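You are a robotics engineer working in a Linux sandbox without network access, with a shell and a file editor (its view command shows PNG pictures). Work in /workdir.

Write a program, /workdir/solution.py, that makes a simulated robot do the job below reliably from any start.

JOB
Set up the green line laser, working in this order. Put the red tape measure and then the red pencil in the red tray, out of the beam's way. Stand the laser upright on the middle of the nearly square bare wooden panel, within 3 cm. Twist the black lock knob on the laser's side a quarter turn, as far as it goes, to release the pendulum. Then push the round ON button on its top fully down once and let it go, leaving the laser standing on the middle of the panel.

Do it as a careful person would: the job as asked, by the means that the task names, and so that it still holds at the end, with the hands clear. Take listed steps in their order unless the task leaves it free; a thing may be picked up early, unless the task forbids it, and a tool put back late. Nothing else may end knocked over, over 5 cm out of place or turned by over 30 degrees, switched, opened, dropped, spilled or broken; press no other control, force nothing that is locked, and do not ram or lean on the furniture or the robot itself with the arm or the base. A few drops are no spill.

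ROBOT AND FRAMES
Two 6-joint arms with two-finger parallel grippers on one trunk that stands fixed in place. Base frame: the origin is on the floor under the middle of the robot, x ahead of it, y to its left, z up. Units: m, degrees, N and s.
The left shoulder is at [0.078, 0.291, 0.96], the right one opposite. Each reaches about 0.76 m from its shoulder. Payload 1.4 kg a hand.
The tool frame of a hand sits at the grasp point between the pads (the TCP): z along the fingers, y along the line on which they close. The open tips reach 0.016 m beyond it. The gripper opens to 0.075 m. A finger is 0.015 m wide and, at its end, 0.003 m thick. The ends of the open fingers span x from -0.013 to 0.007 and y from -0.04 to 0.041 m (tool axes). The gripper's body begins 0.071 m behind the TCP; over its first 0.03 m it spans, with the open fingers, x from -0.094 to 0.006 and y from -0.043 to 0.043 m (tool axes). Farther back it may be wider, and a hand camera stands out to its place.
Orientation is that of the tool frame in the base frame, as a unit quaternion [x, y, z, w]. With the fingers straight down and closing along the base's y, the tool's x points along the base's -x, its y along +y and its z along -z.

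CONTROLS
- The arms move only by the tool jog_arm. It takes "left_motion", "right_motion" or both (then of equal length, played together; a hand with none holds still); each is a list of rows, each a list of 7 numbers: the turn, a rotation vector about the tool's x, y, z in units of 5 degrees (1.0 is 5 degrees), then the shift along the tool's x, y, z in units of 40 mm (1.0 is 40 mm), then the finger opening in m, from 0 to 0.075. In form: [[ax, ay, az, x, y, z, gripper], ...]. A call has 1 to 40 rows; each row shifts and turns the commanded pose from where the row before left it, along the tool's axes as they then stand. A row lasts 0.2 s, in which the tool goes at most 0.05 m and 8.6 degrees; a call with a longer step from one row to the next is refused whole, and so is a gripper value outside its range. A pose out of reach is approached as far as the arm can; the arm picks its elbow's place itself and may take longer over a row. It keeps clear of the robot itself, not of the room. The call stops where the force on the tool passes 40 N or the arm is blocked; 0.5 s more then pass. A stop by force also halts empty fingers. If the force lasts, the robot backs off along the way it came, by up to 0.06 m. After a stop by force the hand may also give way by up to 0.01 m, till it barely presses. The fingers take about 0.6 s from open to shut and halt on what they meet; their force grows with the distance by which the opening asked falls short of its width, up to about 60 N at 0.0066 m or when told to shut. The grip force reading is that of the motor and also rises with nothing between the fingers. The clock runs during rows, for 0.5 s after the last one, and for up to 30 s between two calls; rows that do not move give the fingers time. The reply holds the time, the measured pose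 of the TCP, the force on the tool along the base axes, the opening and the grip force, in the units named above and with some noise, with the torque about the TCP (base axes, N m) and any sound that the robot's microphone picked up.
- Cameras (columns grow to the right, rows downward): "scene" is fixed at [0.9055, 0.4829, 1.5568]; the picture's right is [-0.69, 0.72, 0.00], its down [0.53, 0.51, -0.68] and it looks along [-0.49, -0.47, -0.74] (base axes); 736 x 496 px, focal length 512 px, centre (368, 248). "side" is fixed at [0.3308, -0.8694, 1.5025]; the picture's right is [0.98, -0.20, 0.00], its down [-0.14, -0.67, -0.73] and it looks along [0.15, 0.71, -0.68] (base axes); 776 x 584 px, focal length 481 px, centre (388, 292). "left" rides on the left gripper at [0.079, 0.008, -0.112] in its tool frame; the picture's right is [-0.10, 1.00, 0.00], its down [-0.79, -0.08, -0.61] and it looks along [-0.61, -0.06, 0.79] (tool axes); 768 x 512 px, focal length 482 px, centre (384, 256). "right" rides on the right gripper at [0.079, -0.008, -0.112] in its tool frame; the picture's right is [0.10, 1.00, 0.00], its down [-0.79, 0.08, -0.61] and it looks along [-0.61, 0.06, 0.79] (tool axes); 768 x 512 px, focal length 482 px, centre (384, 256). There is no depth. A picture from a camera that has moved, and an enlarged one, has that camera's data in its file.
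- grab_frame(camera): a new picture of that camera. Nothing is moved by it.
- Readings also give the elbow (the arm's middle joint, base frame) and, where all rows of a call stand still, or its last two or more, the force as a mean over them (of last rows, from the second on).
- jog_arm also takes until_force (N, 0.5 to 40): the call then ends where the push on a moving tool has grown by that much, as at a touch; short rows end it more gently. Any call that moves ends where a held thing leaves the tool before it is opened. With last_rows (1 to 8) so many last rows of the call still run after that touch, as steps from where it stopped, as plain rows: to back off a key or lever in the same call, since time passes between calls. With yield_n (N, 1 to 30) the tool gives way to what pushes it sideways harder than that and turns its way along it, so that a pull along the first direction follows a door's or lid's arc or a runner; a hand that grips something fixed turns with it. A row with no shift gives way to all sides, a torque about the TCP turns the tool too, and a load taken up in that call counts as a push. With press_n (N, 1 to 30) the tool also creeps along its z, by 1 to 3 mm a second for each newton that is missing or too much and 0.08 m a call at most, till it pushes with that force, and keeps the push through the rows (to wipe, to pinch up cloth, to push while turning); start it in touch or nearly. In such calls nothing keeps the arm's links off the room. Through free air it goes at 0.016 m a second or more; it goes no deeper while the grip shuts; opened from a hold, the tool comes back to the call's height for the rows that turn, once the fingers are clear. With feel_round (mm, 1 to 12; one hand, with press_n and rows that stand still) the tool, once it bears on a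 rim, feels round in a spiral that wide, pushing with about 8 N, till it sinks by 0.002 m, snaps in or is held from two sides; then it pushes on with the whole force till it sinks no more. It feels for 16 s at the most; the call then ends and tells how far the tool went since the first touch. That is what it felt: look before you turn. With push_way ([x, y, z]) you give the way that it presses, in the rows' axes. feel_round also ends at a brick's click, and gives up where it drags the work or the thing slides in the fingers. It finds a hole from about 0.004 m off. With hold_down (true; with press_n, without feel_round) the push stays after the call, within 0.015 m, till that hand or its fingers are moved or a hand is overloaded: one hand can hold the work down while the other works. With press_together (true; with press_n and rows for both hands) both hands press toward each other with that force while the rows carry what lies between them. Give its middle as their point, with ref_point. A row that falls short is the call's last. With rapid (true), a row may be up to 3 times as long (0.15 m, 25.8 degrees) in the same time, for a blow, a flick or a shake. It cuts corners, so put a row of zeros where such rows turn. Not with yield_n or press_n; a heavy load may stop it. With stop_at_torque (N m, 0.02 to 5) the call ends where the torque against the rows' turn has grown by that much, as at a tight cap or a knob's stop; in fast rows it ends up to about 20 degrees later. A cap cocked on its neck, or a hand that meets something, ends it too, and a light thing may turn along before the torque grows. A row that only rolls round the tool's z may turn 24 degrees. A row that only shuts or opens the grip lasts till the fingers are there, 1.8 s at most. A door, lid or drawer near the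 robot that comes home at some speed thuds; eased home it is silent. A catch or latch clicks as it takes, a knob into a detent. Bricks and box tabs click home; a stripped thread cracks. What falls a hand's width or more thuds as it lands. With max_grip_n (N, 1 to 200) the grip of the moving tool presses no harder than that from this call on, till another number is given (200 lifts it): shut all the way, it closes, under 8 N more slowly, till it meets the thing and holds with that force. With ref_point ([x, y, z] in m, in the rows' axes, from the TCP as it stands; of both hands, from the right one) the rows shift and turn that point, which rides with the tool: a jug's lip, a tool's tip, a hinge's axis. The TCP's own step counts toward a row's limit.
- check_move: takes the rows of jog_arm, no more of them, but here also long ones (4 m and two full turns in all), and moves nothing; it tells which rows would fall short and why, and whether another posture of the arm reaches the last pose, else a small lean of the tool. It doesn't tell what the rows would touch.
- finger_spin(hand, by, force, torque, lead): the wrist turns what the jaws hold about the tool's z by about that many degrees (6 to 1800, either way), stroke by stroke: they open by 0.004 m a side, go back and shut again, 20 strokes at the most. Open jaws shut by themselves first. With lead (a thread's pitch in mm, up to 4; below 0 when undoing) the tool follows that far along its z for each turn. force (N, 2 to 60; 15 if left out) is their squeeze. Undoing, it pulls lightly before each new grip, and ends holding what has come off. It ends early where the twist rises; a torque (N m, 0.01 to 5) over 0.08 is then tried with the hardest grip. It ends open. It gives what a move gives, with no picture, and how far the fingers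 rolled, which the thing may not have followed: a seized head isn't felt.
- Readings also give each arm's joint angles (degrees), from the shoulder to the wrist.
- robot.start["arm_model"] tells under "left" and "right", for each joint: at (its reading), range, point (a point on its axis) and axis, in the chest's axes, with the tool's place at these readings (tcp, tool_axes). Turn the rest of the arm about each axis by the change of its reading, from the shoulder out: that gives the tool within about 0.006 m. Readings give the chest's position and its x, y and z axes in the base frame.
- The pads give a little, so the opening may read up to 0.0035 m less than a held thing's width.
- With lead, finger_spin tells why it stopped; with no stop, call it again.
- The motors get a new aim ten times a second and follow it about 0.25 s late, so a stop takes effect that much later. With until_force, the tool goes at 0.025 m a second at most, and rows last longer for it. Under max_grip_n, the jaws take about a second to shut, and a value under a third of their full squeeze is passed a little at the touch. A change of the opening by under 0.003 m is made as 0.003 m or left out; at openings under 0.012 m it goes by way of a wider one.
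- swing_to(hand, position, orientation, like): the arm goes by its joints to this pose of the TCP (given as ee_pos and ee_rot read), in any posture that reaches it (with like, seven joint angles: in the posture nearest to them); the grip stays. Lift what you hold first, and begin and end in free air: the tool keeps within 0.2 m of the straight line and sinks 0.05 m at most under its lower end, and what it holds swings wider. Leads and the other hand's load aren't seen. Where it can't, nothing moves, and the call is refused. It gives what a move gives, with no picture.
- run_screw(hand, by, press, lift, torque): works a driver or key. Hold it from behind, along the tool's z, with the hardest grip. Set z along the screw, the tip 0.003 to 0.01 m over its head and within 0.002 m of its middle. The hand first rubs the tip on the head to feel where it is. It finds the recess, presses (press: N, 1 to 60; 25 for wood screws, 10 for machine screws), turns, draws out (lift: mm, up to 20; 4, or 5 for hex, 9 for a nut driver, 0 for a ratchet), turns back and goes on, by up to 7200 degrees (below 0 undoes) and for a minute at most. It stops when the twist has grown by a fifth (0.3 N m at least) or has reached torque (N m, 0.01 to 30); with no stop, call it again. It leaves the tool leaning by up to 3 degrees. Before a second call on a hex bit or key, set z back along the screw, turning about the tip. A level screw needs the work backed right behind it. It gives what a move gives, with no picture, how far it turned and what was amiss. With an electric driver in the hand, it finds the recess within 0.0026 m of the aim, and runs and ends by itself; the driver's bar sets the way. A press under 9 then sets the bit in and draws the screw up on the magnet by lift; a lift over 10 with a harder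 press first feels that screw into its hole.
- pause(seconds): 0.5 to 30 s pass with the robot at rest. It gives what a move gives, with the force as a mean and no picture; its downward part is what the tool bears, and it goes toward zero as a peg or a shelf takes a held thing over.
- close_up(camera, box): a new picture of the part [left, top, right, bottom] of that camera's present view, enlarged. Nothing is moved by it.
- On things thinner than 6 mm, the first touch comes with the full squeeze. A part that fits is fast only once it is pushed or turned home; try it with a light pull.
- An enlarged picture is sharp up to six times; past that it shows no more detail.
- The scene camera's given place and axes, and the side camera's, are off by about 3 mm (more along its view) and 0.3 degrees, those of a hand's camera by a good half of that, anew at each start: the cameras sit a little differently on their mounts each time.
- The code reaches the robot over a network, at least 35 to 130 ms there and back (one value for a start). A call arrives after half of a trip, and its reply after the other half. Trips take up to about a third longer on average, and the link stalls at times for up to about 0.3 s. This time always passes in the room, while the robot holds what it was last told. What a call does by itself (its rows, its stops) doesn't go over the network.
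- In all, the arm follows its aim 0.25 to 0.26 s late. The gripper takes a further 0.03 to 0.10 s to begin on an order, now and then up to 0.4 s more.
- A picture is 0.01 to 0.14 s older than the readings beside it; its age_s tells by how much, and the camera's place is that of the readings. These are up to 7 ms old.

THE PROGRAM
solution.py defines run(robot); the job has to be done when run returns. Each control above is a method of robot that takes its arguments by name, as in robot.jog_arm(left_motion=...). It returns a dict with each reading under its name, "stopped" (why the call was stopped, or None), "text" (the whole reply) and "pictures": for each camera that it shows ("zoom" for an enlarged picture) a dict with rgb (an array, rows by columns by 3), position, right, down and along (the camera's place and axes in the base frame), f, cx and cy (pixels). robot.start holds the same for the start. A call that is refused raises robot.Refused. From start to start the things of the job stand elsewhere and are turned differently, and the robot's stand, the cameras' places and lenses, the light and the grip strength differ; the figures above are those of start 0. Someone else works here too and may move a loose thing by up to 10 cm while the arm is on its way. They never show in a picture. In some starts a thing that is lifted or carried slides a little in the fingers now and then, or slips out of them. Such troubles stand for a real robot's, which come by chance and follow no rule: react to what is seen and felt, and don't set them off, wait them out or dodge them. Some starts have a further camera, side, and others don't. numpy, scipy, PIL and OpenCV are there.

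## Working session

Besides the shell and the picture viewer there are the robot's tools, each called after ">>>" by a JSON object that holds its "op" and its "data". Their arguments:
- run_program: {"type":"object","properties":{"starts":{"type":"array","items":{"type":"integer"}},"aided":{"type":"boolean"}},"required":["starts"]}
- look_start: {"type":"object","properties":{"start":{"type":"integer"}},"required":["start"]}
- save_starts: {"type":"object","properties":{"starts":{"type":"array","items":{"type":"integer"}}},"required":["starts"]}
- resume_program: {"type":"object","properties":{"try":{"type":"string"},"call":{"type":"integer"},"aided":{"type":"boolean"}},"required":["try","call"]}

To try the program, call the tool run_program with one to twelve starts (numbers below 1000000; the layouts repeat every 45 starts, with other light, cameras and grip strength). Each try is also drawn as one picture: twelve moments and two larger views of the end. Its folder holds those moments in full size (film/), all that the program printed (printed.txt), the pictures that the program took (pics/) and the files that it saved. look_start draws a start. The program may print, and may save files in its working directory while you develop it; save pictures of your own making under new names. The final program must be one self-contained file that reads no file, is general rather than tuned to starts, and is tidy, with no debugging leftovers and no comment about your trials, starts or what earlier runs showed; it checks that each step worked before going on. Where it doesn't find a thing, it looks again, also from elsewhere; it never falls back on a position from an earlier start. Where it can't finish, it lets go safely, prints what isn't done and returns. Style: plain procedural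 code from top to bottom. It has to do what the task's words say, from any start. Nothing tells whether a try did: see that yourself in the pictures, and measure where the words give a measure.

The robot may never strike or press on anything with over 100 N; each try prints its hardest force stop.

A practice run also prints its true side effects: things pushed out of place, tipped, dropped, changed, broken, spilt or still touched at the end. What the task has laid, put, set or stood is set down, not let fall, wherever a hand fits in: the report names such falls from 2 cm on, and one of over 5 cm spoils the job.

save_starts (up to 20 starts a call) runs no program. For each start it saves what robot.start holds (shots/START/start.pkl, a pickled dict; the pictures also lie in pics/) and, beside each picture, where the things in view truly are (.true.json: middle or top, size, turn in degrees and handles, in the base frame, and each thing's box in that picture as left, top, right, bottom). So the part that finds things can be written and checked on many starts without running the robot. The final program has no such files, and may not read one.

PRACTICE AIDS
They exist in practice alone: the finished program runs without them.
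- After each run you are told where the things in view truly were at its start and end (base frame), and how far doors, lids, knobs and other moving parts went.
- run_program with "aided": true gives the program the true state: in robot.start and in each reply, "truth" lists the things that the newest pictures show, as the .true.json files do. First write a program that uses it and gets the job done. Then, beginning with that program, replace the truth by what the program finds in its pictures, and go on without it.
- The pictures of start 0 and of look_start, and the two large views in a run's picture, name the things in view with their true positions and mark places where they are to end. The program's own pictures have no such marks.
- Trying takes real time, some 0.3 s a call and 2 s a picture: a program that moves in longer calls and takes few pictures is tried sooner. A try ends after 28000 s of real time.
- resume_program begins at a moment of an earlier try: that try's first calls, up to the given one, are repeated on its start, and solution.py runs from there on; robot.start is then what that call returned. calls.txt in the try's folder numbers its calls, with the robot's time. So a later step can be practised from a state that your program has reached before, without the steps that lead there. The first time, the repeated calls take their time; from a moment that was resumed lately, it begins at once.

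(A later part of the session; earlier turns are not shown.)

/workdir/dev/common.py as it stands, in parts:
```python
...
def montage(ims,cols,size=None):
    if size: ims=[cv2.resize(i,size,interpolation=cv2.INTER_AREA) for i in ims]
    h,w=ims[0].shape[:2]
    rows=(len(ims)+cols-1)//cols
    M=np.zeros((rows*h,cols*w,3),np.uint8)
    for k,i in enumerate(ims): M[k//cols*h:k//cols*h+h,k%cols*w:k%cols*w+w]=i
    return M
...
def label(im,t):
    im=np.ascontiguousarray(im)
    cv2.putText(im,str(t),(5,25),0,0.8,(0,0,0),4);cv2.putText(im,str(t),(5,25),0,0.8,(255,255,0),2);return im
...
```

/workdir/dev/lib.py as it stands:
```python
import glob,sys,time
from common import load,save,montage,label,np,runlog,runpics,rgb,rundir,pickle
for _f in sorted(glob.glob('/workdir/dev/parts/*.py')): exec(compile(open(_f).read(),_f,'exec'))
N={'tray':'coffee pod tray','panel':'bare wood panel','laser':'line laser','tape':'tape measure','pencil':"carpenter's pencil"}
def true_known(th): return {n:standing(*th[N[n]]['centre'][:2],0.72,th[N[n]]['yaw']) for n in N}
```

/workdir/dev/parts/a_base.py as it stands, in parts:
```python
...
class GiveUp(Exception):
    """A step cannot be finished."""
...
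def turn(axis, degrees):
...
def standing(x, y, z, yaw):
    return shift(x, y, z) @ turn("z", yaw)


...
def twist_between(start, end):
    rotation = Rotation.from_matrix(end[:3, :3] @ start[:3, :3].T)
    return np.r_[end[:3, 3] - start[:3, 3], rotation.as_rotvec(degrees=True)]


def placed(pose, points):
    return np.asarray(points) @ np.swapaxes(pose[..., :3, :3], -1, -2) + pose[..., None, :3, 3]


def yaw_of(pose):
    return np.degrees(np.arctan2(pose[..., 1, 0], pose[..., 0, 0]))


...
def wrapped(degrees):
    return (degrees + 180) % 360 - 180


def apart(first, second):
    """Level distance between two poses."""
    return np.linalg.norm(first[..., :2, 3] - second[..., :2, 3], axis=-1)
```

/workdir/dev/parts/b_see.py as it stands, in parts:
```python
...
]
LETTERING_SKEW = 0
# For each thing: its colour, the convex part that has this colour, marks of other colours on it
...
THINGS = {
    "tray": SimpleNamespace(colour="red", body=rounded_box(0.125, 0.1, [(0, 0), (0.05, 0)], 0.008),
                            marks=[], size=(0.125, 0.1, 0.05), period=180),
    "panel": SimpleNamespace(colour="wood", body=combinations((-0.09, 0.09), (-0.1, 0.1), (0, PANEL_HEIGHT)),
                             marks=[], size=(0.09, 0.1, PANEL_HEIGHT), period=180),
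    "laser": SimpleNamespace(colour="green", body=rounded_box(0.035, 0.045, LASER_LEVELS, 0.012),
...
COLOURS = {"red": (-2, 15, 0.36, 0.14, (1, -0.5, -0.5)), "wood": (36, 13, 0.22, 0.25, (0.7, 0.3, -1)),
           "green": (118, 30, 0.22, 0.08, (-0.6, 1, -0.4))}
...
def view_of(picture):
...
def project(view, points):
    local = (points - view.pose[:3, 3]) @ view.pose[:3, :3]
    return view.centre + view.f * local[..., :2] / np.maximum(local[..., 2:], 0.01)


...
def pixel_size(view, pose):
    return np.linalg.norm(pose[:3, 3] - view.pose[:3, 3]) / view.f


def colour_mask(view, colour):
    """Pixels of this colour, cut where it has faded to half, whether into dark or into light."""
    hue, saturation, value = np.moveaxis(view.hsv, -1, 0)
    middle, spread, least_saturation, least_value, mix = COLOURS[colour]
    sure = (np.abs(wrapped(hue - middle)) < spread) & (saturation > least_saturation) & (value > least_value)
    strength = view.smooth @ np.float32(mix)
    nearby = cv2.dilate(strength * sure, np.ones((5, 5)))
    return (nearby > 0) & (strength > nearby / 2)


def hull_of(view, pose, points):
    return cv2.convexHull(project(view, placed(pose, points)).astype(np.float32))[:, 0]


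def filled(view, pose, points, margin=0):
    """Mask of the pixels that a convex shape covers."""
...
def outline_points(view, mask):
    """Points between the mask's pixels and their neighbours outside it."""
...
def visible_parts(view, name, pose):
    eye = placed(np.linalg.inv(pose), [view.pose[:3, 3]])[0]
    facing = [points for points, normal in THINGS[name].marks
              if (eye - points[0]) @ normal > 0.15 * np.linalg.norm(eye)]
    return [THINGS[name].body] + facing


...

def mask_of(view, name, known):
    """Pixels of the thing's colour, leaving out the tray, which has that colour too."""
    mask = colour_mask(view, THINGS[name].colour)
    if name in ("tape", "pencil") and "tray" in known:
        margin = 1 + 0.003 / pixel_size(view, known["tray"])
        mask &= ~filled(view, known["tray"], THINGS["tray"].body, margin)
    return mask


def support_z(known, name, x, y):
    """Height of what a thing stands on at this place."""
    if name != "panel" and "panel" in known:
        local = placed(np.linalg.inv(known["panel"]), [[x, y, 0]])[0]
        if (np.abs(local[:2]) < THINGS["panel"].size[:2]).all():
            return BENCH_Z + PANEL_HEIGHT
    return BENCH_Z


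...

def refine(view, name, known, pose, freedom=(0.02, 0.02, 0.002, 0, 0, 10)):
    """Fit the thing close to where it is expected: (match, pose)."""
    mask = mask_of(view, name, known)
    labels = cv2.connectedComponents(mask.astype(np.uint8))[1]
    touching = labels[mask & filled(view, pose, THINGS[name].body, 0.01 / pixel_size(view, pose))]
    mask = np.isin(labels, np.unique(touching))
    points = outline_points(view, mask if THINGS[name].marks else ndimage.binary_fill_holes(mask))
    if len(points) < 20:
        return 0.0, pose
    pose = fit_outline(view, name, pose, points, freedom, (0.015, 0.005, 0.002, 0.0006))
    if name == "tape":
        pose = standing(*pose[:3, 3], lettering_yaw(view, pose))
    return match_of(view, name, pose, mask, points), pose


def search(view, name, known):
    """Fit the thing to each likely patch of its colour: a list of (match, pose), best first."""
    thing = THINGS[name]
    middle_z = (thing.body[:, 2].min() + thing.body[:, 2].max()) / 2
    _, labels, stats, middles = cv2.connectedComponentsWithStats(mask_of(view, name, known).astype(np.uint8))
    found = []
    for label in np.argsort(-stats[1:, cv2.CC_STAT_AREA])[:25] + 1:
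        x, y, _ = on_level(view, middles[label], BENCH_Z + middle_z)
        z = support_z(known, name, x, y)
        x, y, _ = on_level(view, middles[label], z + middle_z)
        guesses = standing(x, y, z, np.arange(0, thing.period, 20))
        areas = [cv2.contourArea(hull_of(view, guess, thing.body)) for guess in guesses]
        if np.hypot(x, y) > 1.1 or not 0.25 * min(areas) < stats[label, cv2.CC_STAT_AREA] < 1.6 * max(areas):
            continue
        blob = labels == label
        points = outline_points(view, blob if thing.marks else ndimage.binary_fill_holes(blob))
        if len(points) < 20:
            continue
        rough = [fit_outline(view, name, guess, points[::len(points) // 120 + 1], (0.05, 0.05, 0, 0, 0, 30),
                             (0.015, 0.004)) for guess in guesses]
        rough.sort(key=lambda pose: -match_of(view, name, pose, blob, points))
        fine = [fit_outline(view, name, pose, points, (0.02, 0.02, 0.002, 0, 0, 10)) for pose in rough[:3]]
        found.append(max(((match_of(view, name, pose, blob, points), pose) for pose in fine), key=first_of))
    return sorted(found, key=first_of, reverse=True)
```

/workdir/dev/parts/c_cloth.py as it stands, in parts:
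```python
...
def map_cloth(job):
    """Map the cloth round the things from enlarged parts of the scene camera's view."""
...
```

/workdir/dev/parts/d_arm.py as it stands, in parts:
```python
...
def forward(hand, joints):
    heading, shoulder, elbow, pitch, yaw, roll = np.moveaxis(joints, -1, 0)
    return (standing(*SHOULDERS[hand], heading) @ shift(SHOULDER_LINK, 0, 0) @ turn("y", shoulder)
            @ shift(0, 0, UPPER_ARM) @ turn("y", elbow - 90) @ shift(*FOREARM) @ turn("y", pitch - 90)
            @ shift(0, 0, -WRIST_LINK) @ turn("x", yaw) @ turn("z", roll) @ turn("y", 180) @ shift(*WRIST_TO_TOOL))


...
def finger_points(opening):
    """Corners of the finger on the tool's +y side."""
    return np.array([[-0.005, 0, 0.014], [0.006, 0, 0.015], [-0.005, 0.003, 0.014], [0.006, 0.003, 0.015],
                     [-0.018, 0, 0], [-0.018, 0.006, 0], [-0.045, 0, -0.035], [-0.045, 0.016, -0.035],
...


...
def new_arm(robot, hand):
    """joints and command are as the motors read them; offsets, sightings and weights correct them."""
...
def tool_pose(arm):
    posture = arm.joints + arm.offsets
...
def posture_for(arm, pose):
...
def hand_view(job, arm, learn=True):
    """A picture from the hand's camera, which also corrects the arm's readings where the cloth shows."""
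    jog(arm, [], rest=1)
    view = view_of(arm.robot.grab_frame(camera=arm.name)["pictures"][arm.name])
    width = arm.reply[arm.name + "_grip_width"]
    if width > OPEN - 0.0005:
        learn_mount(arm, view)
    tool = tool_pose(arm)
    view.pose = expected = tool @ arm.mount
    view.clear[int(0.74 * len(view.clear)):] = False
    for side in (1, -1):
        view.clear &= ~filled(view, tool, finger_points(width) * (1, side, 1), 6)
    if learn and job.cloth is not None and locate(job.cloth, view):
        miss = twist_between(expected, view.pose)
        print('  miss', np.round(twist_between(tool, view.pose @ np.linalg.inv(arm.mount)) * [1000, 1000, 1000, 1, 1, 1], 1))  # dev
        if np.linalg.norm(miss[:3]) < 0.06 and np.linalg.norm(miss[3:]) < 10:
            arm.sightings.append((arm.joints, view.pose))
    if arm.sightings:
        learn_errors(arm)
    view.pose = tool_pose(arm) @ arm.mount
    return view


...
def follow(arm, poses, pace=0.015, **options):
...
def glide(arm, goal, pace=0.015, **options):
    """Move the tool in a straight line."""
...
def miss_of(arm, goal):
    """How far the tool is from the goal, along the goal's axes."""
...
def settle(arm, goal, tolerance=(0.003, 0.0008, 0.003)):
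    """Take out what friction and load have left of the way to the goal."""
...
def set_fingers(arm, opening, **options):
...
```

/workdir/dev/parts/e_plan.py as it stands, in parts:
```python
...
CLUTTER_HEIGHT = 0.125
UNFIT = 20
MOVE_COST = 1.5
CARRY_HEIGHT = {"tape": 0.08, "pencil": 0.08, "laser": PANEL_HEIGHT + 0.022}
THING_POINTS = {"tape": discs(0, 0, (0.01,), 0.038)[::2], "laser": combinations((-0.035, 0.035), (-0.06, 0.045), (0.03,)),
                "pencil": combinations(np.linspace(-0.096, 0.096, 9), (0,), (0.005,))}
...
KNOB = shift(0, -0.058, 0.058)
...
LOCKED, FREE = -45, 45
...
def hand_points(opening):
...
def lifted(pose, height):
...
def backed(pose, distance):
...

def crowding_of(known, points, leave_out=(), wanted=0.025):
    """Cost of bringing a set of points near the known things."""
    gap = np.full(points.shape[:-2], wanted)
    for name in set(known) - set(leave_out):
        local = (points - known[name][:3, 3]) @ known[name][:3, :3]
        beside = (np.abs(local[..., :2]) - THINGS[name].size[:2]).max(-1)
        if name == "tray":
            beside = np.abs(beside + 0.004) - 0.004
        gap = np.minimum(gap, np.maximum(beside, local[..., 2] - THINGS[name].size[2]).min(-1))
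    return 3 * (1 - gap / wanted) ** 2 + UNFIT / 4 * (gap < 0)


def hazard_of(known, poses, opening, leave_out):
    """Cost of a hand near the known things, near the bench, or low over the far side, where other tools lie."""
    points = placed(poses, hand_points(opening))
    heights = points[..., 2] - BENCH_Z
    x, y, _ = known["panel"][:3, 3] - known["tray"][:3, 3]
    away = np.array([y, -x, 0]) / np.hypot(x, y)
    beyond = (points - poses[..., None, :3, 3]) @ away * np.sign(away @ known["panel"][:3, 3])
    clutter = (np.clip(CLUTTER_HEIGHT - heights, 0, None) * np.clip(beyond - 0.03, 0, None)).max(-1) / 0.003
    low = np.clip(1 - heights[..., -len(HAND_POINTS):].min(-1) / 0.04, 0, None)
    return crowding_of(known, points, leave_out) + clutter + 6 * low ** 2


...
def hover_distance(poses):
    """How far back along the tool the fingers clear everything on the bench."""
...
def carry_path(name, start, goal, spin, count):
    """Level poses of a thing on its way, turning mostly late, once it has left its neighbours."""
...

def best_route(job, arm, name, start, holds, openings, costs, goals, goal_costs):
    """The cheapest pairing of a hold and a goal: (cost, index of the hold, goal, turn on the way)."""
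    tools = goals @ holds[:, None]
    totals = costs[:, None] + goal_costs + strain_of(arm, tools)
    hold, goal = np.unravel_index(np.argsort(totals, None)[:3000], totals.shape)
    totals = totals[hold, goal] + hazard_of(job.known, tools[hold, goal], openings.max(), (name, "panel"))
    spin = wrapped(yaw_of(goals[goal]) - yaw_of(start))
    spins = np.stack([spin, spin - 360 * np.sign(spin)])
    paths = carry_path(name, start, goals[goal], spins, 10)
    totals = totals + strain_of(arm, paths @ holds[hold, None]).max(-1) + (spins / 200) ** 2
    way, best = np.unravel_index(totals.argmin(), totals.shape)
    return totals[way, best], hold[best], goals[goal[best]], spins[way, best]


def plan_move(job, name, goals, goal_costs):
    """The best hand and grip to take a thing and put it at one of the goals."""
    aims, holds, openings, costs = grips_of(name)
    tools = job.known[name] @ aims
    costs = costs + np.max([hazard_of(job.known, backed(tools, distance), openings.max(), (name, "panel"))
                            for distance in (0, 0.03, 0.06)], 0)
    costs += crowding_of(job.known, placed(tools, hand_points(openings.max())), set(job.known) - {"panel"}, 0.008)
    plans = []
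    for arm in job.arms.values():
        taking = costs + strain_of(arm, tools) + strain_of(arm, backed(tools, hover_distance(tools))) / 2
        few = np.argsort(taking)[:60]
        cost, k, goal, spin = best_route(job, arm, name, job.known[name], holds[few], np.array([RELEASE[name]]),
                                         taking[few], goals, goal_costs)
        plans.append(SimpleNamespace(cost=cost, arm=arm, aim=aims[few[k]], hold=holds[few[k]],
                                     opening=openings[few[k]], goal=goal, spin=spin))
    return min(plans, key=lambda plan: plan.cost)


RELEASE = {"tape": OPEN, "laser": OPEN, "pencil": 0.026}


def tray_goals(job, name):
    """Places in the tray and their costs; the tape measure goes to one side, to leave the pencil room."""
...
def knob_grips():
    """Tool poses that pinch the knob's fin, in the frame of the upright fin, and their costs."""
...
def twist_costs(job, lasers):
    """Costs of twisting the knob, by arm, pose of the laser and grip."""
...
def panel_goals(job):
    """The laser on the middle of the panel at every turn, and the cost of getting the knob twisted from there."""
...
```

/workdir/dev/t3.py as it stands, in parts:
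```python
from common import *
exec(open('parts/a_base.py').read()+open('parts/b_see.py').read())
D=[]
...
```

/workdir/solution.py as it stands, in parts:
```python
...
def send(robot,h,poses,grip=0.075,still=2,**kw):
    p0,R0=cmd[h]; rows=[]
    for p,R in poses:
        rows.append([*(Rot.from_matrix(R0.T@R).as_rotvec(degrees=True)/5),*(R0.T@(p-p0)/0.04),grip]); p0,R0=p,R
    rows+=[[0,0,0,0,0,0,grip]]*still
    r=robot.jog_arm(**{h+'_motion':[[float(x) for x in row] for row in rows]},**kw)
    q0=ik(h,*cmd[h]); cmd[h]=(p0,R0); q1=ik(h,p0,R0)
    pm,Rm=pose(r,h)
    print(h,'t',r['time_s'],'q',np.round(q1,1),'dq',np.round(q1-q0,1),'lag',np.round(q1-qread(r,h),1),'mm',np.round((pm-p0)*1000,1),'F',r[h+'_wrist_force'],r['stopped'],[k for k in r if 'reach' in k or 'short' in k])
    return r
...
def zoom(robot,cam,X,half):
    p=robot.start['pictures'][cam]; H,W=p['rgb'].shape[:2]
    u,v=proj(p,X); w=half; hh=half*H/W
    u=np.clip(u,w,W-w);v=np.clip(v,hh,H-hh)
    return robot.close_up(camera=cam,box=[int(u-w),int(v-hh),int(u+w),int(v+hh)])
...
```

```bash
cd /workdir/dev; python - <<'E'
s=open('parts/e_plan.py').read()
a=s.index('def crowding_of'); b=s.index('def hazard_of')
s=s[:a]+'''def gap_to(name, pose, points):
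    """How near a set of points comes to a thing; the tray is only its walls."""
    local = (points - pose[:3, 3]) @ pose[:3, :3]
    beside = (np.abs(local[..., :2]) - THINGS[name].size[:2]).max(-1)
    if name == "tray":
        beside = np.abs(beside + 0.004) - 0.004
    return np.maximum(beside, local[..., 2] - THINGS[name].size[2]).min(-1)


def crowding_of(known, points, leave_out=(), wanted=0.025):
    """Cost of bringing a set of points near the known things."""
    gap = np.min([gap_to(name, pose, points) for name, pose in known.items() if name not in leave_out], 0)
    return 3 * np.clip(1 - gap / wanted, 0, None) ** 2 + UNFIT / 4 * (gap < 0)


'''+s[b:]
s=s.replace('''RELEASE = {"tape": OPEN, "laser": OPEN, "pencil": 0.026}


''','')
s=s.replace('THING_POINTS = {','RELEASE = {"tape": OPEN, "laser": OPEN, "pencil": 0.026}\nTHING_POINTS = {')
s=s.replace("holds, openings, costs, goals, goal_costs):","holds, costs, goals, goal_costs):").replace('tools[hold, goal], openings.max(),','tools[hold, goal], RELEASE[name],').replace("holds[few], np.array([RELEASE[name]]),\n                                         taking[few],","holds[few], taking[few],")
open('parts/e_plan.py','w').write(s)
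E
cat > parts/f_steps.py <<'E'


# ---------------------------------------------------------------- looking and getting about

GOOD_MATCH = {"tray": 0.4, "panel": 0.42, "laser": 0.55, "tape": 0.75, "pencil": 0.6}
WIDTH = {"tape": (0.061, 0.073), "pencil": (0.004, 0.016), "laser": (0.063, 0.073)}


def travel(arm, goal):
    """Go to a posture by the joints, raised enough to pass over everything on the bench."""
    start = arm.joints + arm.offsets
    for rise in range(0, 40, 3):
        leg = np.linspace(start, goal, 12) + rise * RAISING
        if placed(forward(arm.name, leg), hand_points(OPEN))[..., 2].min() > BENCH_Z + CLUTTER_HEIGHT:
            break
    return jog(arm, [leg[0], leg[-1], goal], pace=0.035)


def park(arm):
    if np.abs(arm.joints + arm.offsets - PARKED[arm.name]).max() > 10:
        travel(arm, PARKED[arm.name])


def make_room_for(job, arm):
    for other in job.arms.values():
        if other is not arm:
            park(other)


def survey(job, arm, target):
    """Look at a place from three very different postures, which calibrates the hand."""
    make_room_for(job, arm)
    x, y, _ = target - SHOULDERS[arm.name]
    heading = np.degrees(np.arctan2(y, x))
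    views = []
    for posture in ((-12, 22, 92, 55, 0, -55), (0, 14, 106, 28, 0, 0), (12, 28, 82, 60, 0, 55)):
        travel(arm, np.array(posture) + (heading, 0, 0, 0, 0, 0))
        views.append(hand_view(job, arm))
    return views


def snapshot(job, camera):
    return view_of(job.robot.grab_frame(camera=camera)["pictures"][camera])


def close_view(job, camera, points):
    """An enlarged picture of these points from a fixed camera."""
    view = job.cameras[camera]
    size = np.array(view.clear.shape[::-1])
    pixels = project(view, points)
    half = size * np.clip(0.7 * (np.ptp(pixels, axis=0) / size).max(), 0.1, 0.5)
    middle = np.clip((pixels.min(0) + pixels.max(0)) / 2, half, size - half)
    box = np.r_[np.ceil(middle - half), np.floor(middle + half)].astype(int)
    return view_of(job.robot.close_up(camera=camera, box=box.tolist())["pictures"]["zoom"])


def confirm(job, camera, name, pose):
    """Check a thing's place in an enlarged picture, and note it if the thing is there."""
    match, pose = refine(close_view(job, camera, placed(pose, THINGS[name].body)), name, job.known, pose)
    print('confirm', camera, name, round(match, 2), pose[:3, 3].round(4), yaw_of(pose).round(1))  # dev
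    if match > GOOD_MATCH[name]:
        job.known[name] = pose
    return match > GOOD_MATCH[name]


def find_from_afar(job, name):
    return any(confirm(job, camera, name, pose) for camera in job.cameras
               for _, pose in search(snapshot(job, camera), name, job.known)[:2])


def find(job, name):
    """Find a thing anew: with the fixed cameras, then with the arms out of their way, then with the hands."""
    if find_from_afar(job, name):
        return
    for arm in job.arms.values():
        park(arm)
    if find_from_afar(job, name):
        return
    for arm, bearing in product(job.arms.values(), (0, -35)):
        for view in survey(job, arm, placed(standing(*SHOULDERS[arm.name], bearing), [[1, 0, 0]])[0]):
            for _, pose in search(view, name, job.known)[:1]:
                match, pose = refine(view, name, job.known, pose)
                if match > GOOD_MATCH[name]:
                    job.known[name] = pose
                    return
    raise GiveUp(f"the {name} is nowhere to be seen")


def spot(job, arm, name, learn=True):
    """Measure a thing from the hand. Tells whether it is still about where it was thought to be."""
    before = job.known[name]
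    view = hand_view(job, arm, learn)
    match, pose = refine(view, name, job.known, before, (0.02, 0.02, 0.003, 0, 0, 10))
    print('spot', arm.name, name, round(match, 2), (twist_between(before, pose) * [1000, 1000, 1000, 1, 1, 1]).round(1), pose[:3, 3].round(4))  # dev
    debug_view(view, name, pose)  # dev
    if match < 0.8 * GOOD_MATCH[name]:
        del job.known[name]
        return False
    job.known[name] = pose
    return apart(before, pose) < 0.025 and abs(wrapped(yaw_of(pose) - yaw_of(before))) < 15


# ---------------------------------------------------------------- taking and putting

def clear_distance(name, grip):
    """How far back along the tool the fingers are just clear of the thing."""
    distances = np.arange(0.02, 0.15, 0.004)
    gaps = gap_to(name, np.eye(4), placed(backed(grip, distances), finger_points(0)))
    return distances[np.argmax(gaps > 0.006)]


def holds(arm, name):
    return WIDTH[name][0] < arm.reply[arm.name + "_grip_width"] < WIDTH[name][1]


def back_out(arm, distance):
    glide(arm, backed(tool_pose(arm), distance), 0.01)


def take(job, name, plan):
    """Close in on the thing, measuring it on the way, and grip it. Tells whether it is held."""
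    arm = plan.arm
    make_room_for(job, arm)
    arm.opening = OPEN
    aim = job.known[name] @ plan.aim
    travel(arm, posture_for(arm, backed(aim, hover_distance(aim))))
    if not spot(job, arm, name):
        return False
    near = backed(plan.aim, clear_distance(name, plan.aim))
    glide(arm, job.known[name] @ backed(near, 0.012))
    if not spot(job, arm, name):
        back_out(arm, 0.04)
        return False
    arm.opening = plan.opening
    glide(arm, job.known[name] @ near)
    settle(arm, job.known[name] @ near)
    aim = job.known[name] @ plan.aim
    glide(arm, aim, 0.006, until_force=16)
    print('in', (miss_of(arm, aim) * 1000).round(1), arm.reply[arm.name + "_wrist_force"])  # dev
    if miss_of(arm, aim)[2] > -0.012:
        settle(arm, aim, (0.004, 0.002, 0.002))
        set_fingers(arm, 0)
        print('width', arm.reply[arm.name + "_grip_width"], (miss_of(arm, aim) * 1000).round(1))  # dev
        if holds(arm, name):
            return True
        set_fingers(arm, plan.opening)
    back_out(arm, 0.06)
    return False


def carry(job, name, plan, start):
    """Carry the held thing to above its goal. Tells whether it is still held."""
    path = carry_path(name, start, plan.goal, plan.spin, 25) @ plan.hold
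    if glide(plan.arm, path[0], 0.01) and holds(plan.arm, name):
        follow(plan.arm, path[1:], 0.02)
    print('carried', plan.arm.reply[plan.arm.name + "_grip_width"], (miss_of(plan.arm, path[-1]) * 1000).round(1))  # dev
    return holds(plan.arm, name)


def put_down(job, name, plan):
    arm, goal = plan.arm, plan.goal @ plan.hold
    settle(arm, lifted(goal, BENCH_Z + CARRY_HEIGHT[name] - plan.goal[2, 3]), (0.004,) * 3)
    glide(arm, lifted(goal, 0.008), 0.01, until_force=12)
    glide(arm, lifted(goal, -0.004), 0.004, until_force=12)
    print('down', (twist_between(goal, tool_pose(arm))[:3] * 1000).round(1), arm.reply[arm.name + "_wrist_force"])  # dev
    set_fingers(arm, RELEASE[name])
    job.known[name] = plan.goal
    if name == "laser":
        back_out(arm, clear_distance(name, plan.hold) + 0.02)
    else:
        glide(arm, lifted(tool_pose(arm), 0.06), 0.01)


def relocate(job, name, goals_of):
    for _ in range(5):
        if name not in job.known:
            find(job, name)
        plan = plan_move(job, name, *goals_of())
        print('plan', name, plan.arm.name, round(plan.cost, 1), round(plan.spin), plan.goal[:3, 3].round(3))  # dev
        if plan.cost > UNFIT:
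            raise GiveUp(f"the {name} is out of reach")
        if not take(job, name, plan):
            continue
        if carry(job, name, plan, job.known[name]):
            put_down(job, name, plan)
            return plan
        del job.known[name]
    raise GiveUp(f"the {name} could not be moved")


def twist(job):
    costs = twist_costs(job, job.known["laser"][None])[:, 0]
    hand, choice = np.unravel_index(costs.argmin(), costs.shape)
    arm, grip = job.arms[HANDS[hand]], knob_grips()[0][choice]
    print('twist', arm.name, choice, costs.min())  # dev
    make_room_for(job, arm)
    arm.opening = OPEN
    start = KNOB @ turn("y", LOCKED) @ grip
    travel(arm, posture_for(arm, job.known["laser"] @ backed(start, 0.06)))
    spot(job, arm, "laser")
    glide(arm, job.known["laser"] @ backed(start, 0.025))
    spot(job, arm, "laser")
    arm.opening = 0.026
    settle(arm, job.known["laser"] @ backed(start, 0.018))
    glide(arm, job.known["laser"] @ start, 0.005, until_force=12)
    settle(arm, job.known["laser"] @ start, (0.002, 0.0015, 0.002))
    print('fin', set_fingers(arm, 0), arm.reply[arm.name + "_wrist_force"], arm.reply[arm.name + "_moment"])  # dev
    for angle in range(LOCKED + 15, FREE + 16, 15):
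        path = job.known["laser"] @ KNOB @ turn("y", np.linspace(angle - 10, angle, 3)) @ grip
        follow(arm, path, 0.015)
        print(angle, (twist_between(path[-1], tool_pose(arm)) * [1000, 1000, 1000, 1, 1, 1]).round(1), arm.reply[arm.name + "_grip_width"], arm.reply[arm.name + "_wrist_force"], arm.reply[arm.name + "_moment"], arm.reply["text"][-80:].replace('\n', ' ') if 'click' in arm.reply["text"] else '')  # dev
        if angle in (0, 45, 60): close_view(job, "side", placed(job.known["laser"], THINGS["laser"].body * 1.6))  # dev
    set_fingers(arm, 0.03)
    back_out(arm, 0.04)
    set_fingers(arm, OPEN)
    spot(job, arm, "laser")


def run(robot):
    job = SimpleNamespace(robot=robot, known={}, cloth=None, arms={hand: new_arm(robot, hand) for hand in HANDS},
                          cameras={camera: view_of(robot.start["pictures"][camera])
                                   for camera in ("scene", "side") if camera in robot.start["pictures"]})
    for name in THINGS:
        find(job, name)
    map_cloth(job)
    survey(job, job.arms["left"], (job.known["laser"] + job.known["panel"])[:3, 3] / 2)
    survey(job, job.arms["right"], job.known["tape"][:3, 3])
    for name in ("tape", "pencil"):
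        relocate(job, name, lambda: tray_goals(job, name))
    for _ in range(3):
        plan = relocate(job, "laser", lambda: panel_goals(job))
        if not spot(job, plan.arm, "laser"):
            find(job, "laser")
        if twist_costs(job, job.known["laser"][None]).min() < plan_move(job, "laser", *panel_goals(job)).cost + MOVE_COST:
            break
    twist(job)
E
cat > devtail.py <<'E'


# ---- development logging ----
import pickle as _pickle, builtins as _b, traceback as _tb
np.set_printoptions(suppress=True, linewidth=200, precision=4)
_state = SimpleNamespace(w=None, f=None, n=0)
def print(*a):
    if _state.f is None: _state.f = open('dev.txt', 'w')
    _b.print('[%d]' % (len(_state.w.log) - 1), *a, file=_state.f, flush=True)
def debug_view(view, name, pose, extra=()):
    im = np.ascontiguousarray((np.clip(view.rgb, 0, 1) ** 0.8 * 255).astype(np.uint8)[..., ::-1])
    im[~view.clear] = im[~view.clear] // 2 + np.uint8([40, 0, 0])
    for part in (visible_parts(view, name, pose) if name else []) + list(extra):
        cv2.polylines(im, [np.clip(hull_of(view, pose, part), -5000, 5000).round().astype(np.int32)], True, (0, 255, 255), 1)
    _state.n += 1
    cv2.imwrite('v%03d_%02d_%s.jpg' % (len(_state.w.log) - 1, _state.n, name), im)
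class _Log:
    def __init__(self, robot):
        self._r = robot; self.Refused = robot.Refused; self.start = robot.start; self.log = []
        self._add('start', {}, robot.start)
    def _add(self, name, kw, r):
        rr = {k: v for k, v in r.items() if k != 'pictures'}
        rr['pictures'] = {c: {a: b for a, b in p.items() if a != 'rgb'} for c, p in r.get('pictures', {}).items()}
        self.log.append((name, kw, rr))
    def __getattr__(self, name):
        f = getattr(self._r, name)
        def g(**kw):
            try:
                r = f(**kw)
            except self.Refused as e:
                self.log.append((name, kw, {'refused': str(e), 'pictures': {}})); raise
            self._add(name, kw, r)
            return r
        return g
_run = run
def run(robot):
    _state.w = w = _Log(robot); _state.f = None
    try:
        _run(w)
    except Exception:
        print(_tb.format_exc()); _b.print(_tb.format_exc()[-300:])
    finally:
        _pickle.dump(w.log, open('log.pkl', 'wb'))
E
cat > build.sh <<'E'
#!/bin/bash
cd /workdir/dev
if [ "$1" = final ]; then cat parts/*.py | grep -v '  # dev$' > ../solution.py; else cat parts/*.py devtail.py | sed 's/^\( *\)print(\(.*\))  # say$/\1_b.print(\2)/' > ../solution.py; fi
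python -m py_compile ../solution.py && wc -l ../solution.py
E
chmod +x build.sh; ./build.sh; python - <<'E'
from lib import *
for p in ((-12, 22, 92, 55, 0, -55), (0, 14, 106, 28, 0, 0), (12, 28, 82, 60, 0, 55),PARKED['left']):
    T=forward('left',np.array(p,float)); print(T[:3,3],T[:3,2].round(2), placed(T,hand_points(OPEN))[:,2].min())
E
```

```text
1095 ../solution.py
[0.4472 0.2545 0.9192] [ 0.19 -0.04 -0.98] 0.8975269764622654
[0.4761 0.3    0.9185] [ 0.53  0.   -0.85] 0.9026169538035335
[0.4701 0.3503 0.9247] [ 0.17  0.04 -0.98] 0.9035224496380746
[0.2561 0.3914 1.0315] [ 0.23  0.11 -0.97] 1.0154626024335889
```

>>> {"op": "run_program", "data": {"starts": [45]}}

```text
start 45: the program ran to its end; ended at 91 s after 83 calls; force stops 0; side effects: none; picture: runs/008_start45/film.png
truly, at the start (base frame, m): tape measure middle [0.527, -0.222, 0.737], turned 4.0 degrees; coffee pod tray middle [0.531, -0.45, 0.745], turned 104.0 degrees; carpenter's pencil middle [0.518, -0.14, 0.724], turned 180.0 degrees; line laser middle [0.559, 0.309, 0.77], turned 58.0 degrees; bare wood panel middle [0.533, 0.065, 0.729], turned -90.0 degrees; laser pendulum lock middle [0.605, 0.28, 0.778], turned to 0.0 degrees (shut 0.0, open 90.0); line laser power button middle [0.546, 0.317, 0.822], slid to -0.0 (shut 0.0, open 0.004); cordless orbital sander switch middle [0.69, 0.16, 0.786], turned to -0.0 degrees (shut 0.0, open 50.0)
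truly, at the end (base frame, m): tape measure middle [0.527, -0.222, 0.737], turned 4.0 degrees; coffee pod tray middle [0.531, -0.45, 0.745], turned 104.0 degrees; carpenter's pencil middle [0.518, -0.14, 0.724], turned 180.0 degrees; line laser middle [0.559, 0.309, 0.77], turned 58.0 degrees; bare wood panel middle [0.533, 0.065, 0.729], turned -90.0 degrees; laser pendulum lock middle [0.605, 0.28, 0.778], turned to 0.0 degrees (shut 0.0, open 90.0); line laser power button middle [0.546, 0.317, 0.822], slid to -0.0 (shut 0.0, open 0.004); drywall screw middle [0.725, -0.22, 0.78], slid to 0.0 (shut 0.0, open 0.021); battery pack release latch middle [0.702, -0.329, 0.75], turned to -0.0 degrees (shut 0.0, open 14.0); drywall screw middle [0.725, -0.14, 0.78], slid to 0.0 (shut 0.0, open 0.021); battery pack middle [0.706, -0.38, 0.75], turned -90.0 degrees; battery pack test button middle [0.684, -0.41, 0.738], slid to -0.0 (shut 0.0, open 0.004); drywall screw middle [0.725, -0.06, 0.78], slid to 0.0 (shut 0.0, open 0.021); plasterboard screw sample middle [0.77, -0.14, 0.748], turned -90.0 degrees; cordless drill driver trigger middle [0.823, -0.4, 0.75], slid to -0.0 (shut 0.0, open 0.008); cordless drill driver middle [0.815, -0.401, 0.75], turned -90.0 degrees
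truly, parts that move: laser pendulum lock turns from 0 (shut) to 90 (open) degrees: 0 at the start, 0 to 0 on the way, 0 at the end; line laser power button slides from 0 (shut) to 4 (open) mm: -0 at the start, -0 to -0 on the way, -0 at the end; cordless orbital sander switch turns from 0 (shut) to 50 (open) degrees: -0 at the start, -0 to -0 on the way, -0 at the end; cordless orbital sander dust fan turns from 0 (shut) to 360 (open) degrees: 0 at the start, 0 to 0 on the way, 0 at the end; drywall screw slides from 0 (shut) to 21 (open) mm: 0 at the start, 0 to 21 on the way, 0 at the end; battery pack test button slides from 0 (shut) to 4 (open) mm: -0 at the start, -0 to -0 on the way, -0 at the end; battery pack release latch turns from 0 (shut) to 14 (open) degrees: -0 at the start, -0 to -0 on the way, -0 at the end; cordless drill driver trigger slides from 0 (shut) to 8 (open) mm: -0 at the start, -0 to -0 on the way, -0 at the end
~~~^^^
  File "solution.py", line 1045, in run
    relocate(job, name, lambda: tray_goals(job, name))
    ~~~~~~~~^^^^^^^^^^^^^^^^^^^^^^^^^^^^^^^^^^^^^^^^^^
  File "solution.py", line 1004, in relocate
    raise GiveUp(f"the {name} could not be moved")
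<run_path>.GiveUp: the tape could not be moved
```

```bash
cd /workdir/runs/008_start45; head -50 dev.txt | cut -c1-170; ls *.jpg; cat > /workdir/dev/mv.py <<'E'
import sys,glob,cv2,os
from common import montage,label
fs=[f for a in sys.argv[3:] for f in sorted(glob.glob(a))]
w=int(sys.argv[2])
cv2.imwrite('/workdir/dev/z.png',montage([label(cv2.resize(cv2.imread(f),(w,w*2//3),interpolation=cv2.INTER_AREA),os.path.basename(f)[:-4]) for f in fs],int(sys.argv[1])))
E
cd /workdir/dev; python mv.py 2 600 "../runs/008_start45/v*_0[1-4]_*.jpg"
```

```text
[2] confirm scene tray 0.67 [ 0.532  -0.4524  0.7127] 104.4
[4] confirm scene panel 0.76 [0.538  0.0663 0.7146] 90.4
[6] confirm scene laser 0.96 [0.5673 0.3101 0.7164] 57.5
[8] confirm scene tape 1.0 [ 0.5407 -0.2165  0.7265] 1.0
[10] confirm scene pencil 1.0 [ 0.5318 -0.1395  0.7138] -0.1
[24]   mount [ 0.5 -1.   1.5]
[24]   located 149 of 161
[24]   miss [10.9 -4.1  1.1 -0.4 -2.6 -0.4]
[27]   mount [ 0.5  -1.25  1.5 ]
[27]   located 134 of 139
[27]   miss [-1.2 -0.1  1.  -0.1  0.2 -0. ]
[30]   mount [ 0.75 -1.    1.5 ]
[30]   located 182 of 189
[30]   miss [ 1.4 -0.8 -2.2  0.1 -0.5 -0. ]
[34]   mount [-0.75  1.5  -1.5 ]
[34]   located 80 of 88
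[34]   miss [12.9  2.  -2.9  1.7  3.1 -5.1]
[37]   mount [-0.75  1.5  -1.5 ]
[37]   located 116 of 127
[37]   miss [-1.4 -1.8 -0.3 -0.   0.4  0.2]
[40]   mount [-0.75  1.5  -1.5 ]
[40]   located 87 of 108
[40]   miss [ 1.3 -1.4 -2.2  0.3 -0.1  0. ]
[40] plan tape right 0.2 -2 [ 0.51  -0.499  0.717]
[43]   mount [-0.75  1.5  -1.5 ]
[43]   located 120 of 131
[43]   miss [-0.   2.2 -0.   0.1  0.1  0.6]
[43] spot right tape 1.0 [-9.3 -3.9 -4.2  0.   0.  -0.6] [ 0.5314 -0.2204  0.7223]
[46]   mount [-0.75  1.5  -1.5 ]
[46]   located 77 of 98
[46]   miss [0.6 0.5 1.4 0.  0.1 0.2]
[46] spot right tape 0.34 [ 2.7  0.2 -2.   0.   0.   1.1] [ 0.5341 -0.2202  0.7203]
[49] confirm scene tape 1.0 [ 0.5413 -0.2162  0.7271] 0.6
[49] plan tape right 0.2 -1 [ 0.51  -0.499  0.717]
[52]   mount [-0.75  1.5  -1.5 ]
[52]   located 123 of 140
[52]   miss [ 0.4 -2.2  0.7 -0.1 -0.  -0.2]
[52] spot right tape 1.0 [-10.2  -1.9  -5.3   0.    0.   -0.1] [ 0.5311 -0.2181  0.7218]
[55]   mount [-0.75  1.5  -1.5 ]
[55]   located 75 of 101
[55]   miss [-0.1  0.3 -0.  -0.1 -0.1  0.1]
[55] spot right tape 0.38 [ 9.3 -2.5 -6.4  0.   0.   0.3] [ 0.5405 -0.2207  0.7154]
[58] confirm scene tape 1.0 [ 0.5409 -0.2164  0.7267] 0.7
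[58] plan tape right 0.2 -1 [ 0.51  -0.499  0.717]
[61]   mount [-0.75  1.5  -1.5 ]
[61]   located 128 of 140
[61]   miss [ 0.4 -1.   0.1  0.  -0.1 -0.2]
[61] spot right tape 1.0 [-9.9 -2.3 -4.8  0.   0.   0.5] [ 0.531  -0.2187  0.7219]
[64]   mount [-0.75  1.5  -1.5 ]
[64]   located 74 of 89
v043_01_tape.jpg
v046_02_tape.jpg
v052_03_tape.jpg
v055_04_tape.jpg
v061_05_tape.jpg
v064_06_tape.jpg
v070_07_tape.jpg
v073_08_tape.jpg
v079_09_tape.jpg
v082_10_tape.jpg
```

View /workdir/dev/z.png

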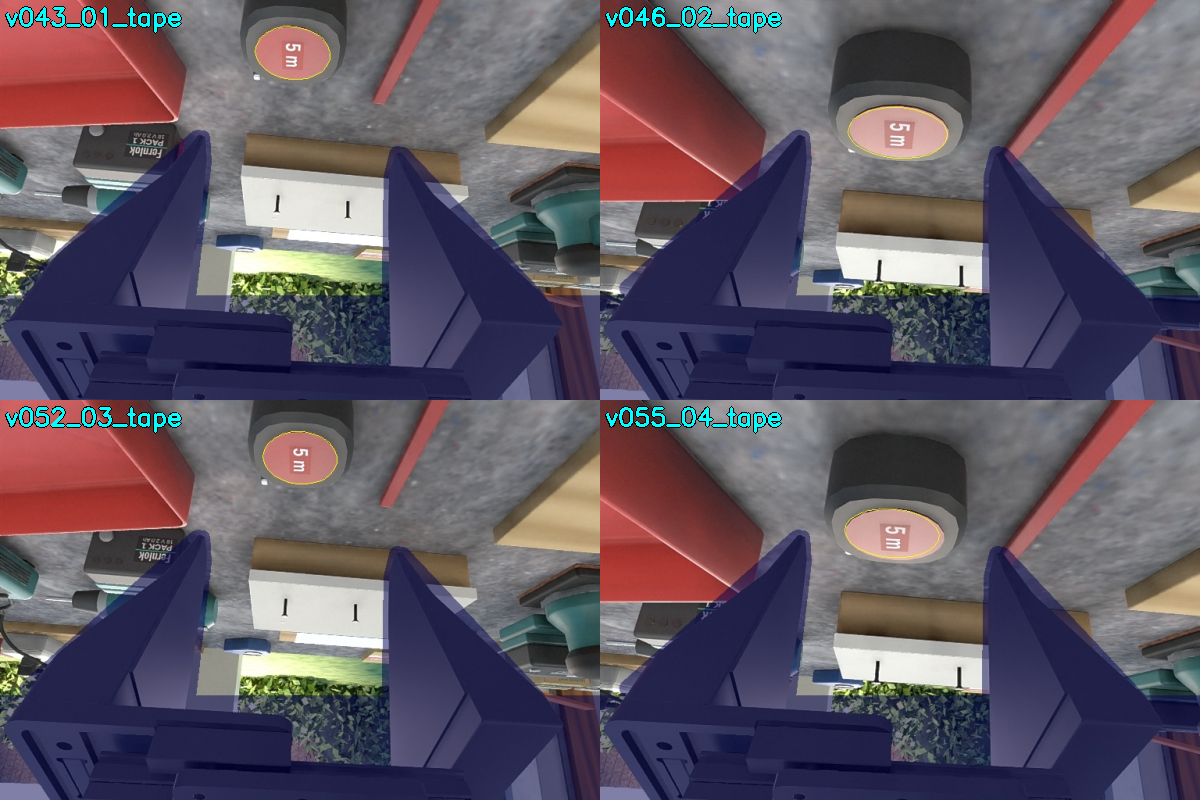

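```bash
cd /workdir/dev; python - <<'E'
s=open('parts/b_see.py').read()
a=s.index('def colour_mask'); b=s.index('def hull_of')
s=s[:a]+'''def colour_mask(view, colour, around=None, area=0):
    """Pixels of this colour, cut where it has faded to half, whether into dark or into light.

    Where an area of it is expected in the mask around, it may be as pale as glare has made it there.
    """
    hue, saturation, value = np.moveaxis(view.hsv, -1, 0)
    middle, spread, least_saturation, least_value, mix = COLOURS[colour]
    tinted = (np.abs(wrapped(hue - middle)) < spread) & (value > least_value)
    if area:
        typical = np.sort((saturation * tinted)[around])[-int(0.6 * area) - 1]
        least_saturation = np.where(around, np.clip(0.6 * typical, 0.12, least_saturation), least_saturation)
    strength = view.smooth @ np.float32(mix)
    nearby = cv2.dilate(strength * (tinted & (saturation > least_saturation)), np.ones((5, 5)))
    return (nearby > 0) & (strength > nearby / 2)


'''+s[b:]
a=s.index('def mask_of'); b=s.index('def support_z')
s=s[:a]+'''def outside_tray(view, name, known):
    """Where a thing can be told by its colour, which the tray may share."""
    if name in ("tape", "pencil") and "tray" in known:
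        return ~filled(view, known["tray"], THINGS["tray"].body, 1 + 0.003 / pixel_size(view, known["tray"]))
    return np.ones_like(view.clear)


'''+s[b:]
a=s.index('def refine'); b=s.index('    points = outline_points(view, mask if')
s=s[:a]+'''def refine(view, name, known, pose, freedom=(0.02, 0.02, 0, 0, 0, 10)):
    """Fit the thing close to where it is expected: (match, pose)."""
    pose = standing(*pose[:2, 3], support_z(known, name, *pose[:2, 3]), yaw_of(pose))
    allowed = outside_tray(view, name, known)
    around = filled(view, pose, THINGS[name].body, 0.012 / pixel_size(view, pose)) & allowed
    area = (filled(view, pose, THINGS[name].body) & allowed & view.clear).sum()
    mask = colour_mask(view, THINGS[name].colour, around, area) & allowed
    labels = cv2.connectedComponents(mask.astype(np.uint8))[1]
    mask = np.isin(labels, np.flatnonzero(np.bincount(labels[mask & around], minlength=1) > 0.03 * area))
'''+s[b:]
s=s.replace("cv2.connectedComponentsWithStats(mask_of(view, name, known).astype(np.uint8))","cv2.connectedComponentsWithStats(mask.astype(np.uint8))")
s=s.replace("    _, labels, stats, middles =","    mask = colour_mask(view, thing.colour) & outside_tray(view, name, known)\n    _, labels, stats, middles =")
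s=s.replace("LETTERING_SKEW = 0","LETTERING_SKEW = -3")
open('parts/b_see.py','w').write(s)
s=open('parts/f_steps.py').read()
s=s.replace("(0.02, 0.02, 0.003, 0, 0, 10))",'(0.02, 0.02, 0.001 * (name == "laser"), 0, 0, 10))')
open('parts/f_steps.py','w').write(s)
E
./build.sh
```

```text
1103 ../solution.py
```

>>> {"op": "run_program", "data": {"starts": [45]}}

```text
start 45: the program ran to its end; ended at 213 s after 132 calls; force stops 0; side effects: none; picture: runs/009_start45/film.png
truly, at the start (base frame, m): tape measure middle [0.527, -0.222, 0.737], turned 4.0 degrees; coffee pod tray middle [0.531, -0.45, 0.745], turned 104.0 degrees; carpenter's pencil middle [0.518, -0.14, 0.724], turned 180.0 degrees; line laser middle [0.559, 0.309, 0.77], turned 58.0 degrees; bare wood panel middle [0.533, 0.065, 0.729], turned -90.0 degrees; laser pendulum lock middle [0.605, 0.28, 0.778], turned to 0.0 degrees (shut 0.0, open 90.0); line laser power button middle [0.546, 0.317, 0.822], slid to -0.0 (shut 0.0, open 0.004); cordless orbital sander switch middle [0.69, 0.16, 0.786], turned to -0.0 degrees (shut 0.0, open 50.0)
truly, at the end (base frame, m): tape measure middle [0.576, -0.482, 0.741], turned -78.0 degrees; coffee pod tray middle [0.531, -0.45, 0.745], turned 104.0 degrees; carpenter's pencil middle [0.496, -0.445, 0.728], turned 105.0 degrees; line laser middle [0.539, 0.067, 0.788], turned -59.0 degrees; bare wood panel middle [0.533, 0.065, 0.729], turned -90.0 degrees; laser pendulum lock middle [0.492, 0.039, 0.796], turned to 0.0 degrees (shut 0.0, open 90.0); line laser power button middle [0.552, 0.075, 0.84], slid to -0.0 (shut 0.0, open 0.004); cordless orbital sander switch middle [0.69, 0.16, 0.786], turned to -0.0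 degrees (shut 0.0, open 50.0); drywall screw middle [0.725, -0.06, 0.78], slid to 0.0 (shut 0.0, open 0.021); drywall screw middle [0.725, -0.14, 0.78], slid to 0.0 (shut 0.0, open 0.021); cordless orbital sander dust fan middle [0.74, 0.16, 0.742], turned to 0.0 degrees (shut 0.0, open 360.0); cordless orbital sander middle [0.771, 0.16, 0.779], turned -90.0 degrees; plasterboard screw sample middle [0.77, -0.14, 0.748], turned -90.0 degrees; drywall screw middle [0.725, -0.22, 0.78], slid to 0.0 (shut 0.0, open 0.021); battery pack test button middle [0.814, 0.13, 0.816], slid to -0.0 (shut 0.0, open 0.004); battery pack middle [0.826, 0.16, 0.793], turned -90.0 degrees
truly, parts that move: laser pendulum lock turns from 0 (shut) to 90 (open) degrees: 0 at the start, 0 to 0 on the way, 0 at the end; line laser power button slides from 0 (shut) to 4 (open) mm: -0 at the start, -0 to -0 on the way, -0 at the end; cordless orbital sander switch turns from 0 (shut) to 50 (open) degrees: -0 at the start, -0 to -0 on the way, -0 at the end; cordless orbital sander dust fan turns from 0 (shut) to 360 (open) degrees: 0 at the start, 0 to 0 on the way, 0 at the end; drywall screw slides from 0 (shut) to 21 (open) mm: 0 at the start, 0 to 21 on the way, 0 at the end; battery pack test button slides from 0 (shut) to 4 (open) mm: -0 at the start, -0 to -0 on the way, -0 at the end; battery pack release latch turns from 0 (shut) to 14 (open) degrees: -0 at the start, -0 to -0 on the way, -0 at the end; cordless drill driver trigger slides from 0 (shut) to 8 (open) mm: -0 at the start, -0 to -0 on the way, -0 at the end
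t call last):
  File "solution.py", line 1099, in run
    _run(w)
    ~~~~^^^
  File "solution.py", line 1060, in run
    twist(job)
    ~~~~~^^^^^
  File "solution.py", line 1025, in twist
    glide(arm, job.known["laser"] @ backed(start, 0.025))
               ~~~~~~~~~^^^^^^^^^
KeyError: 'laser'
```

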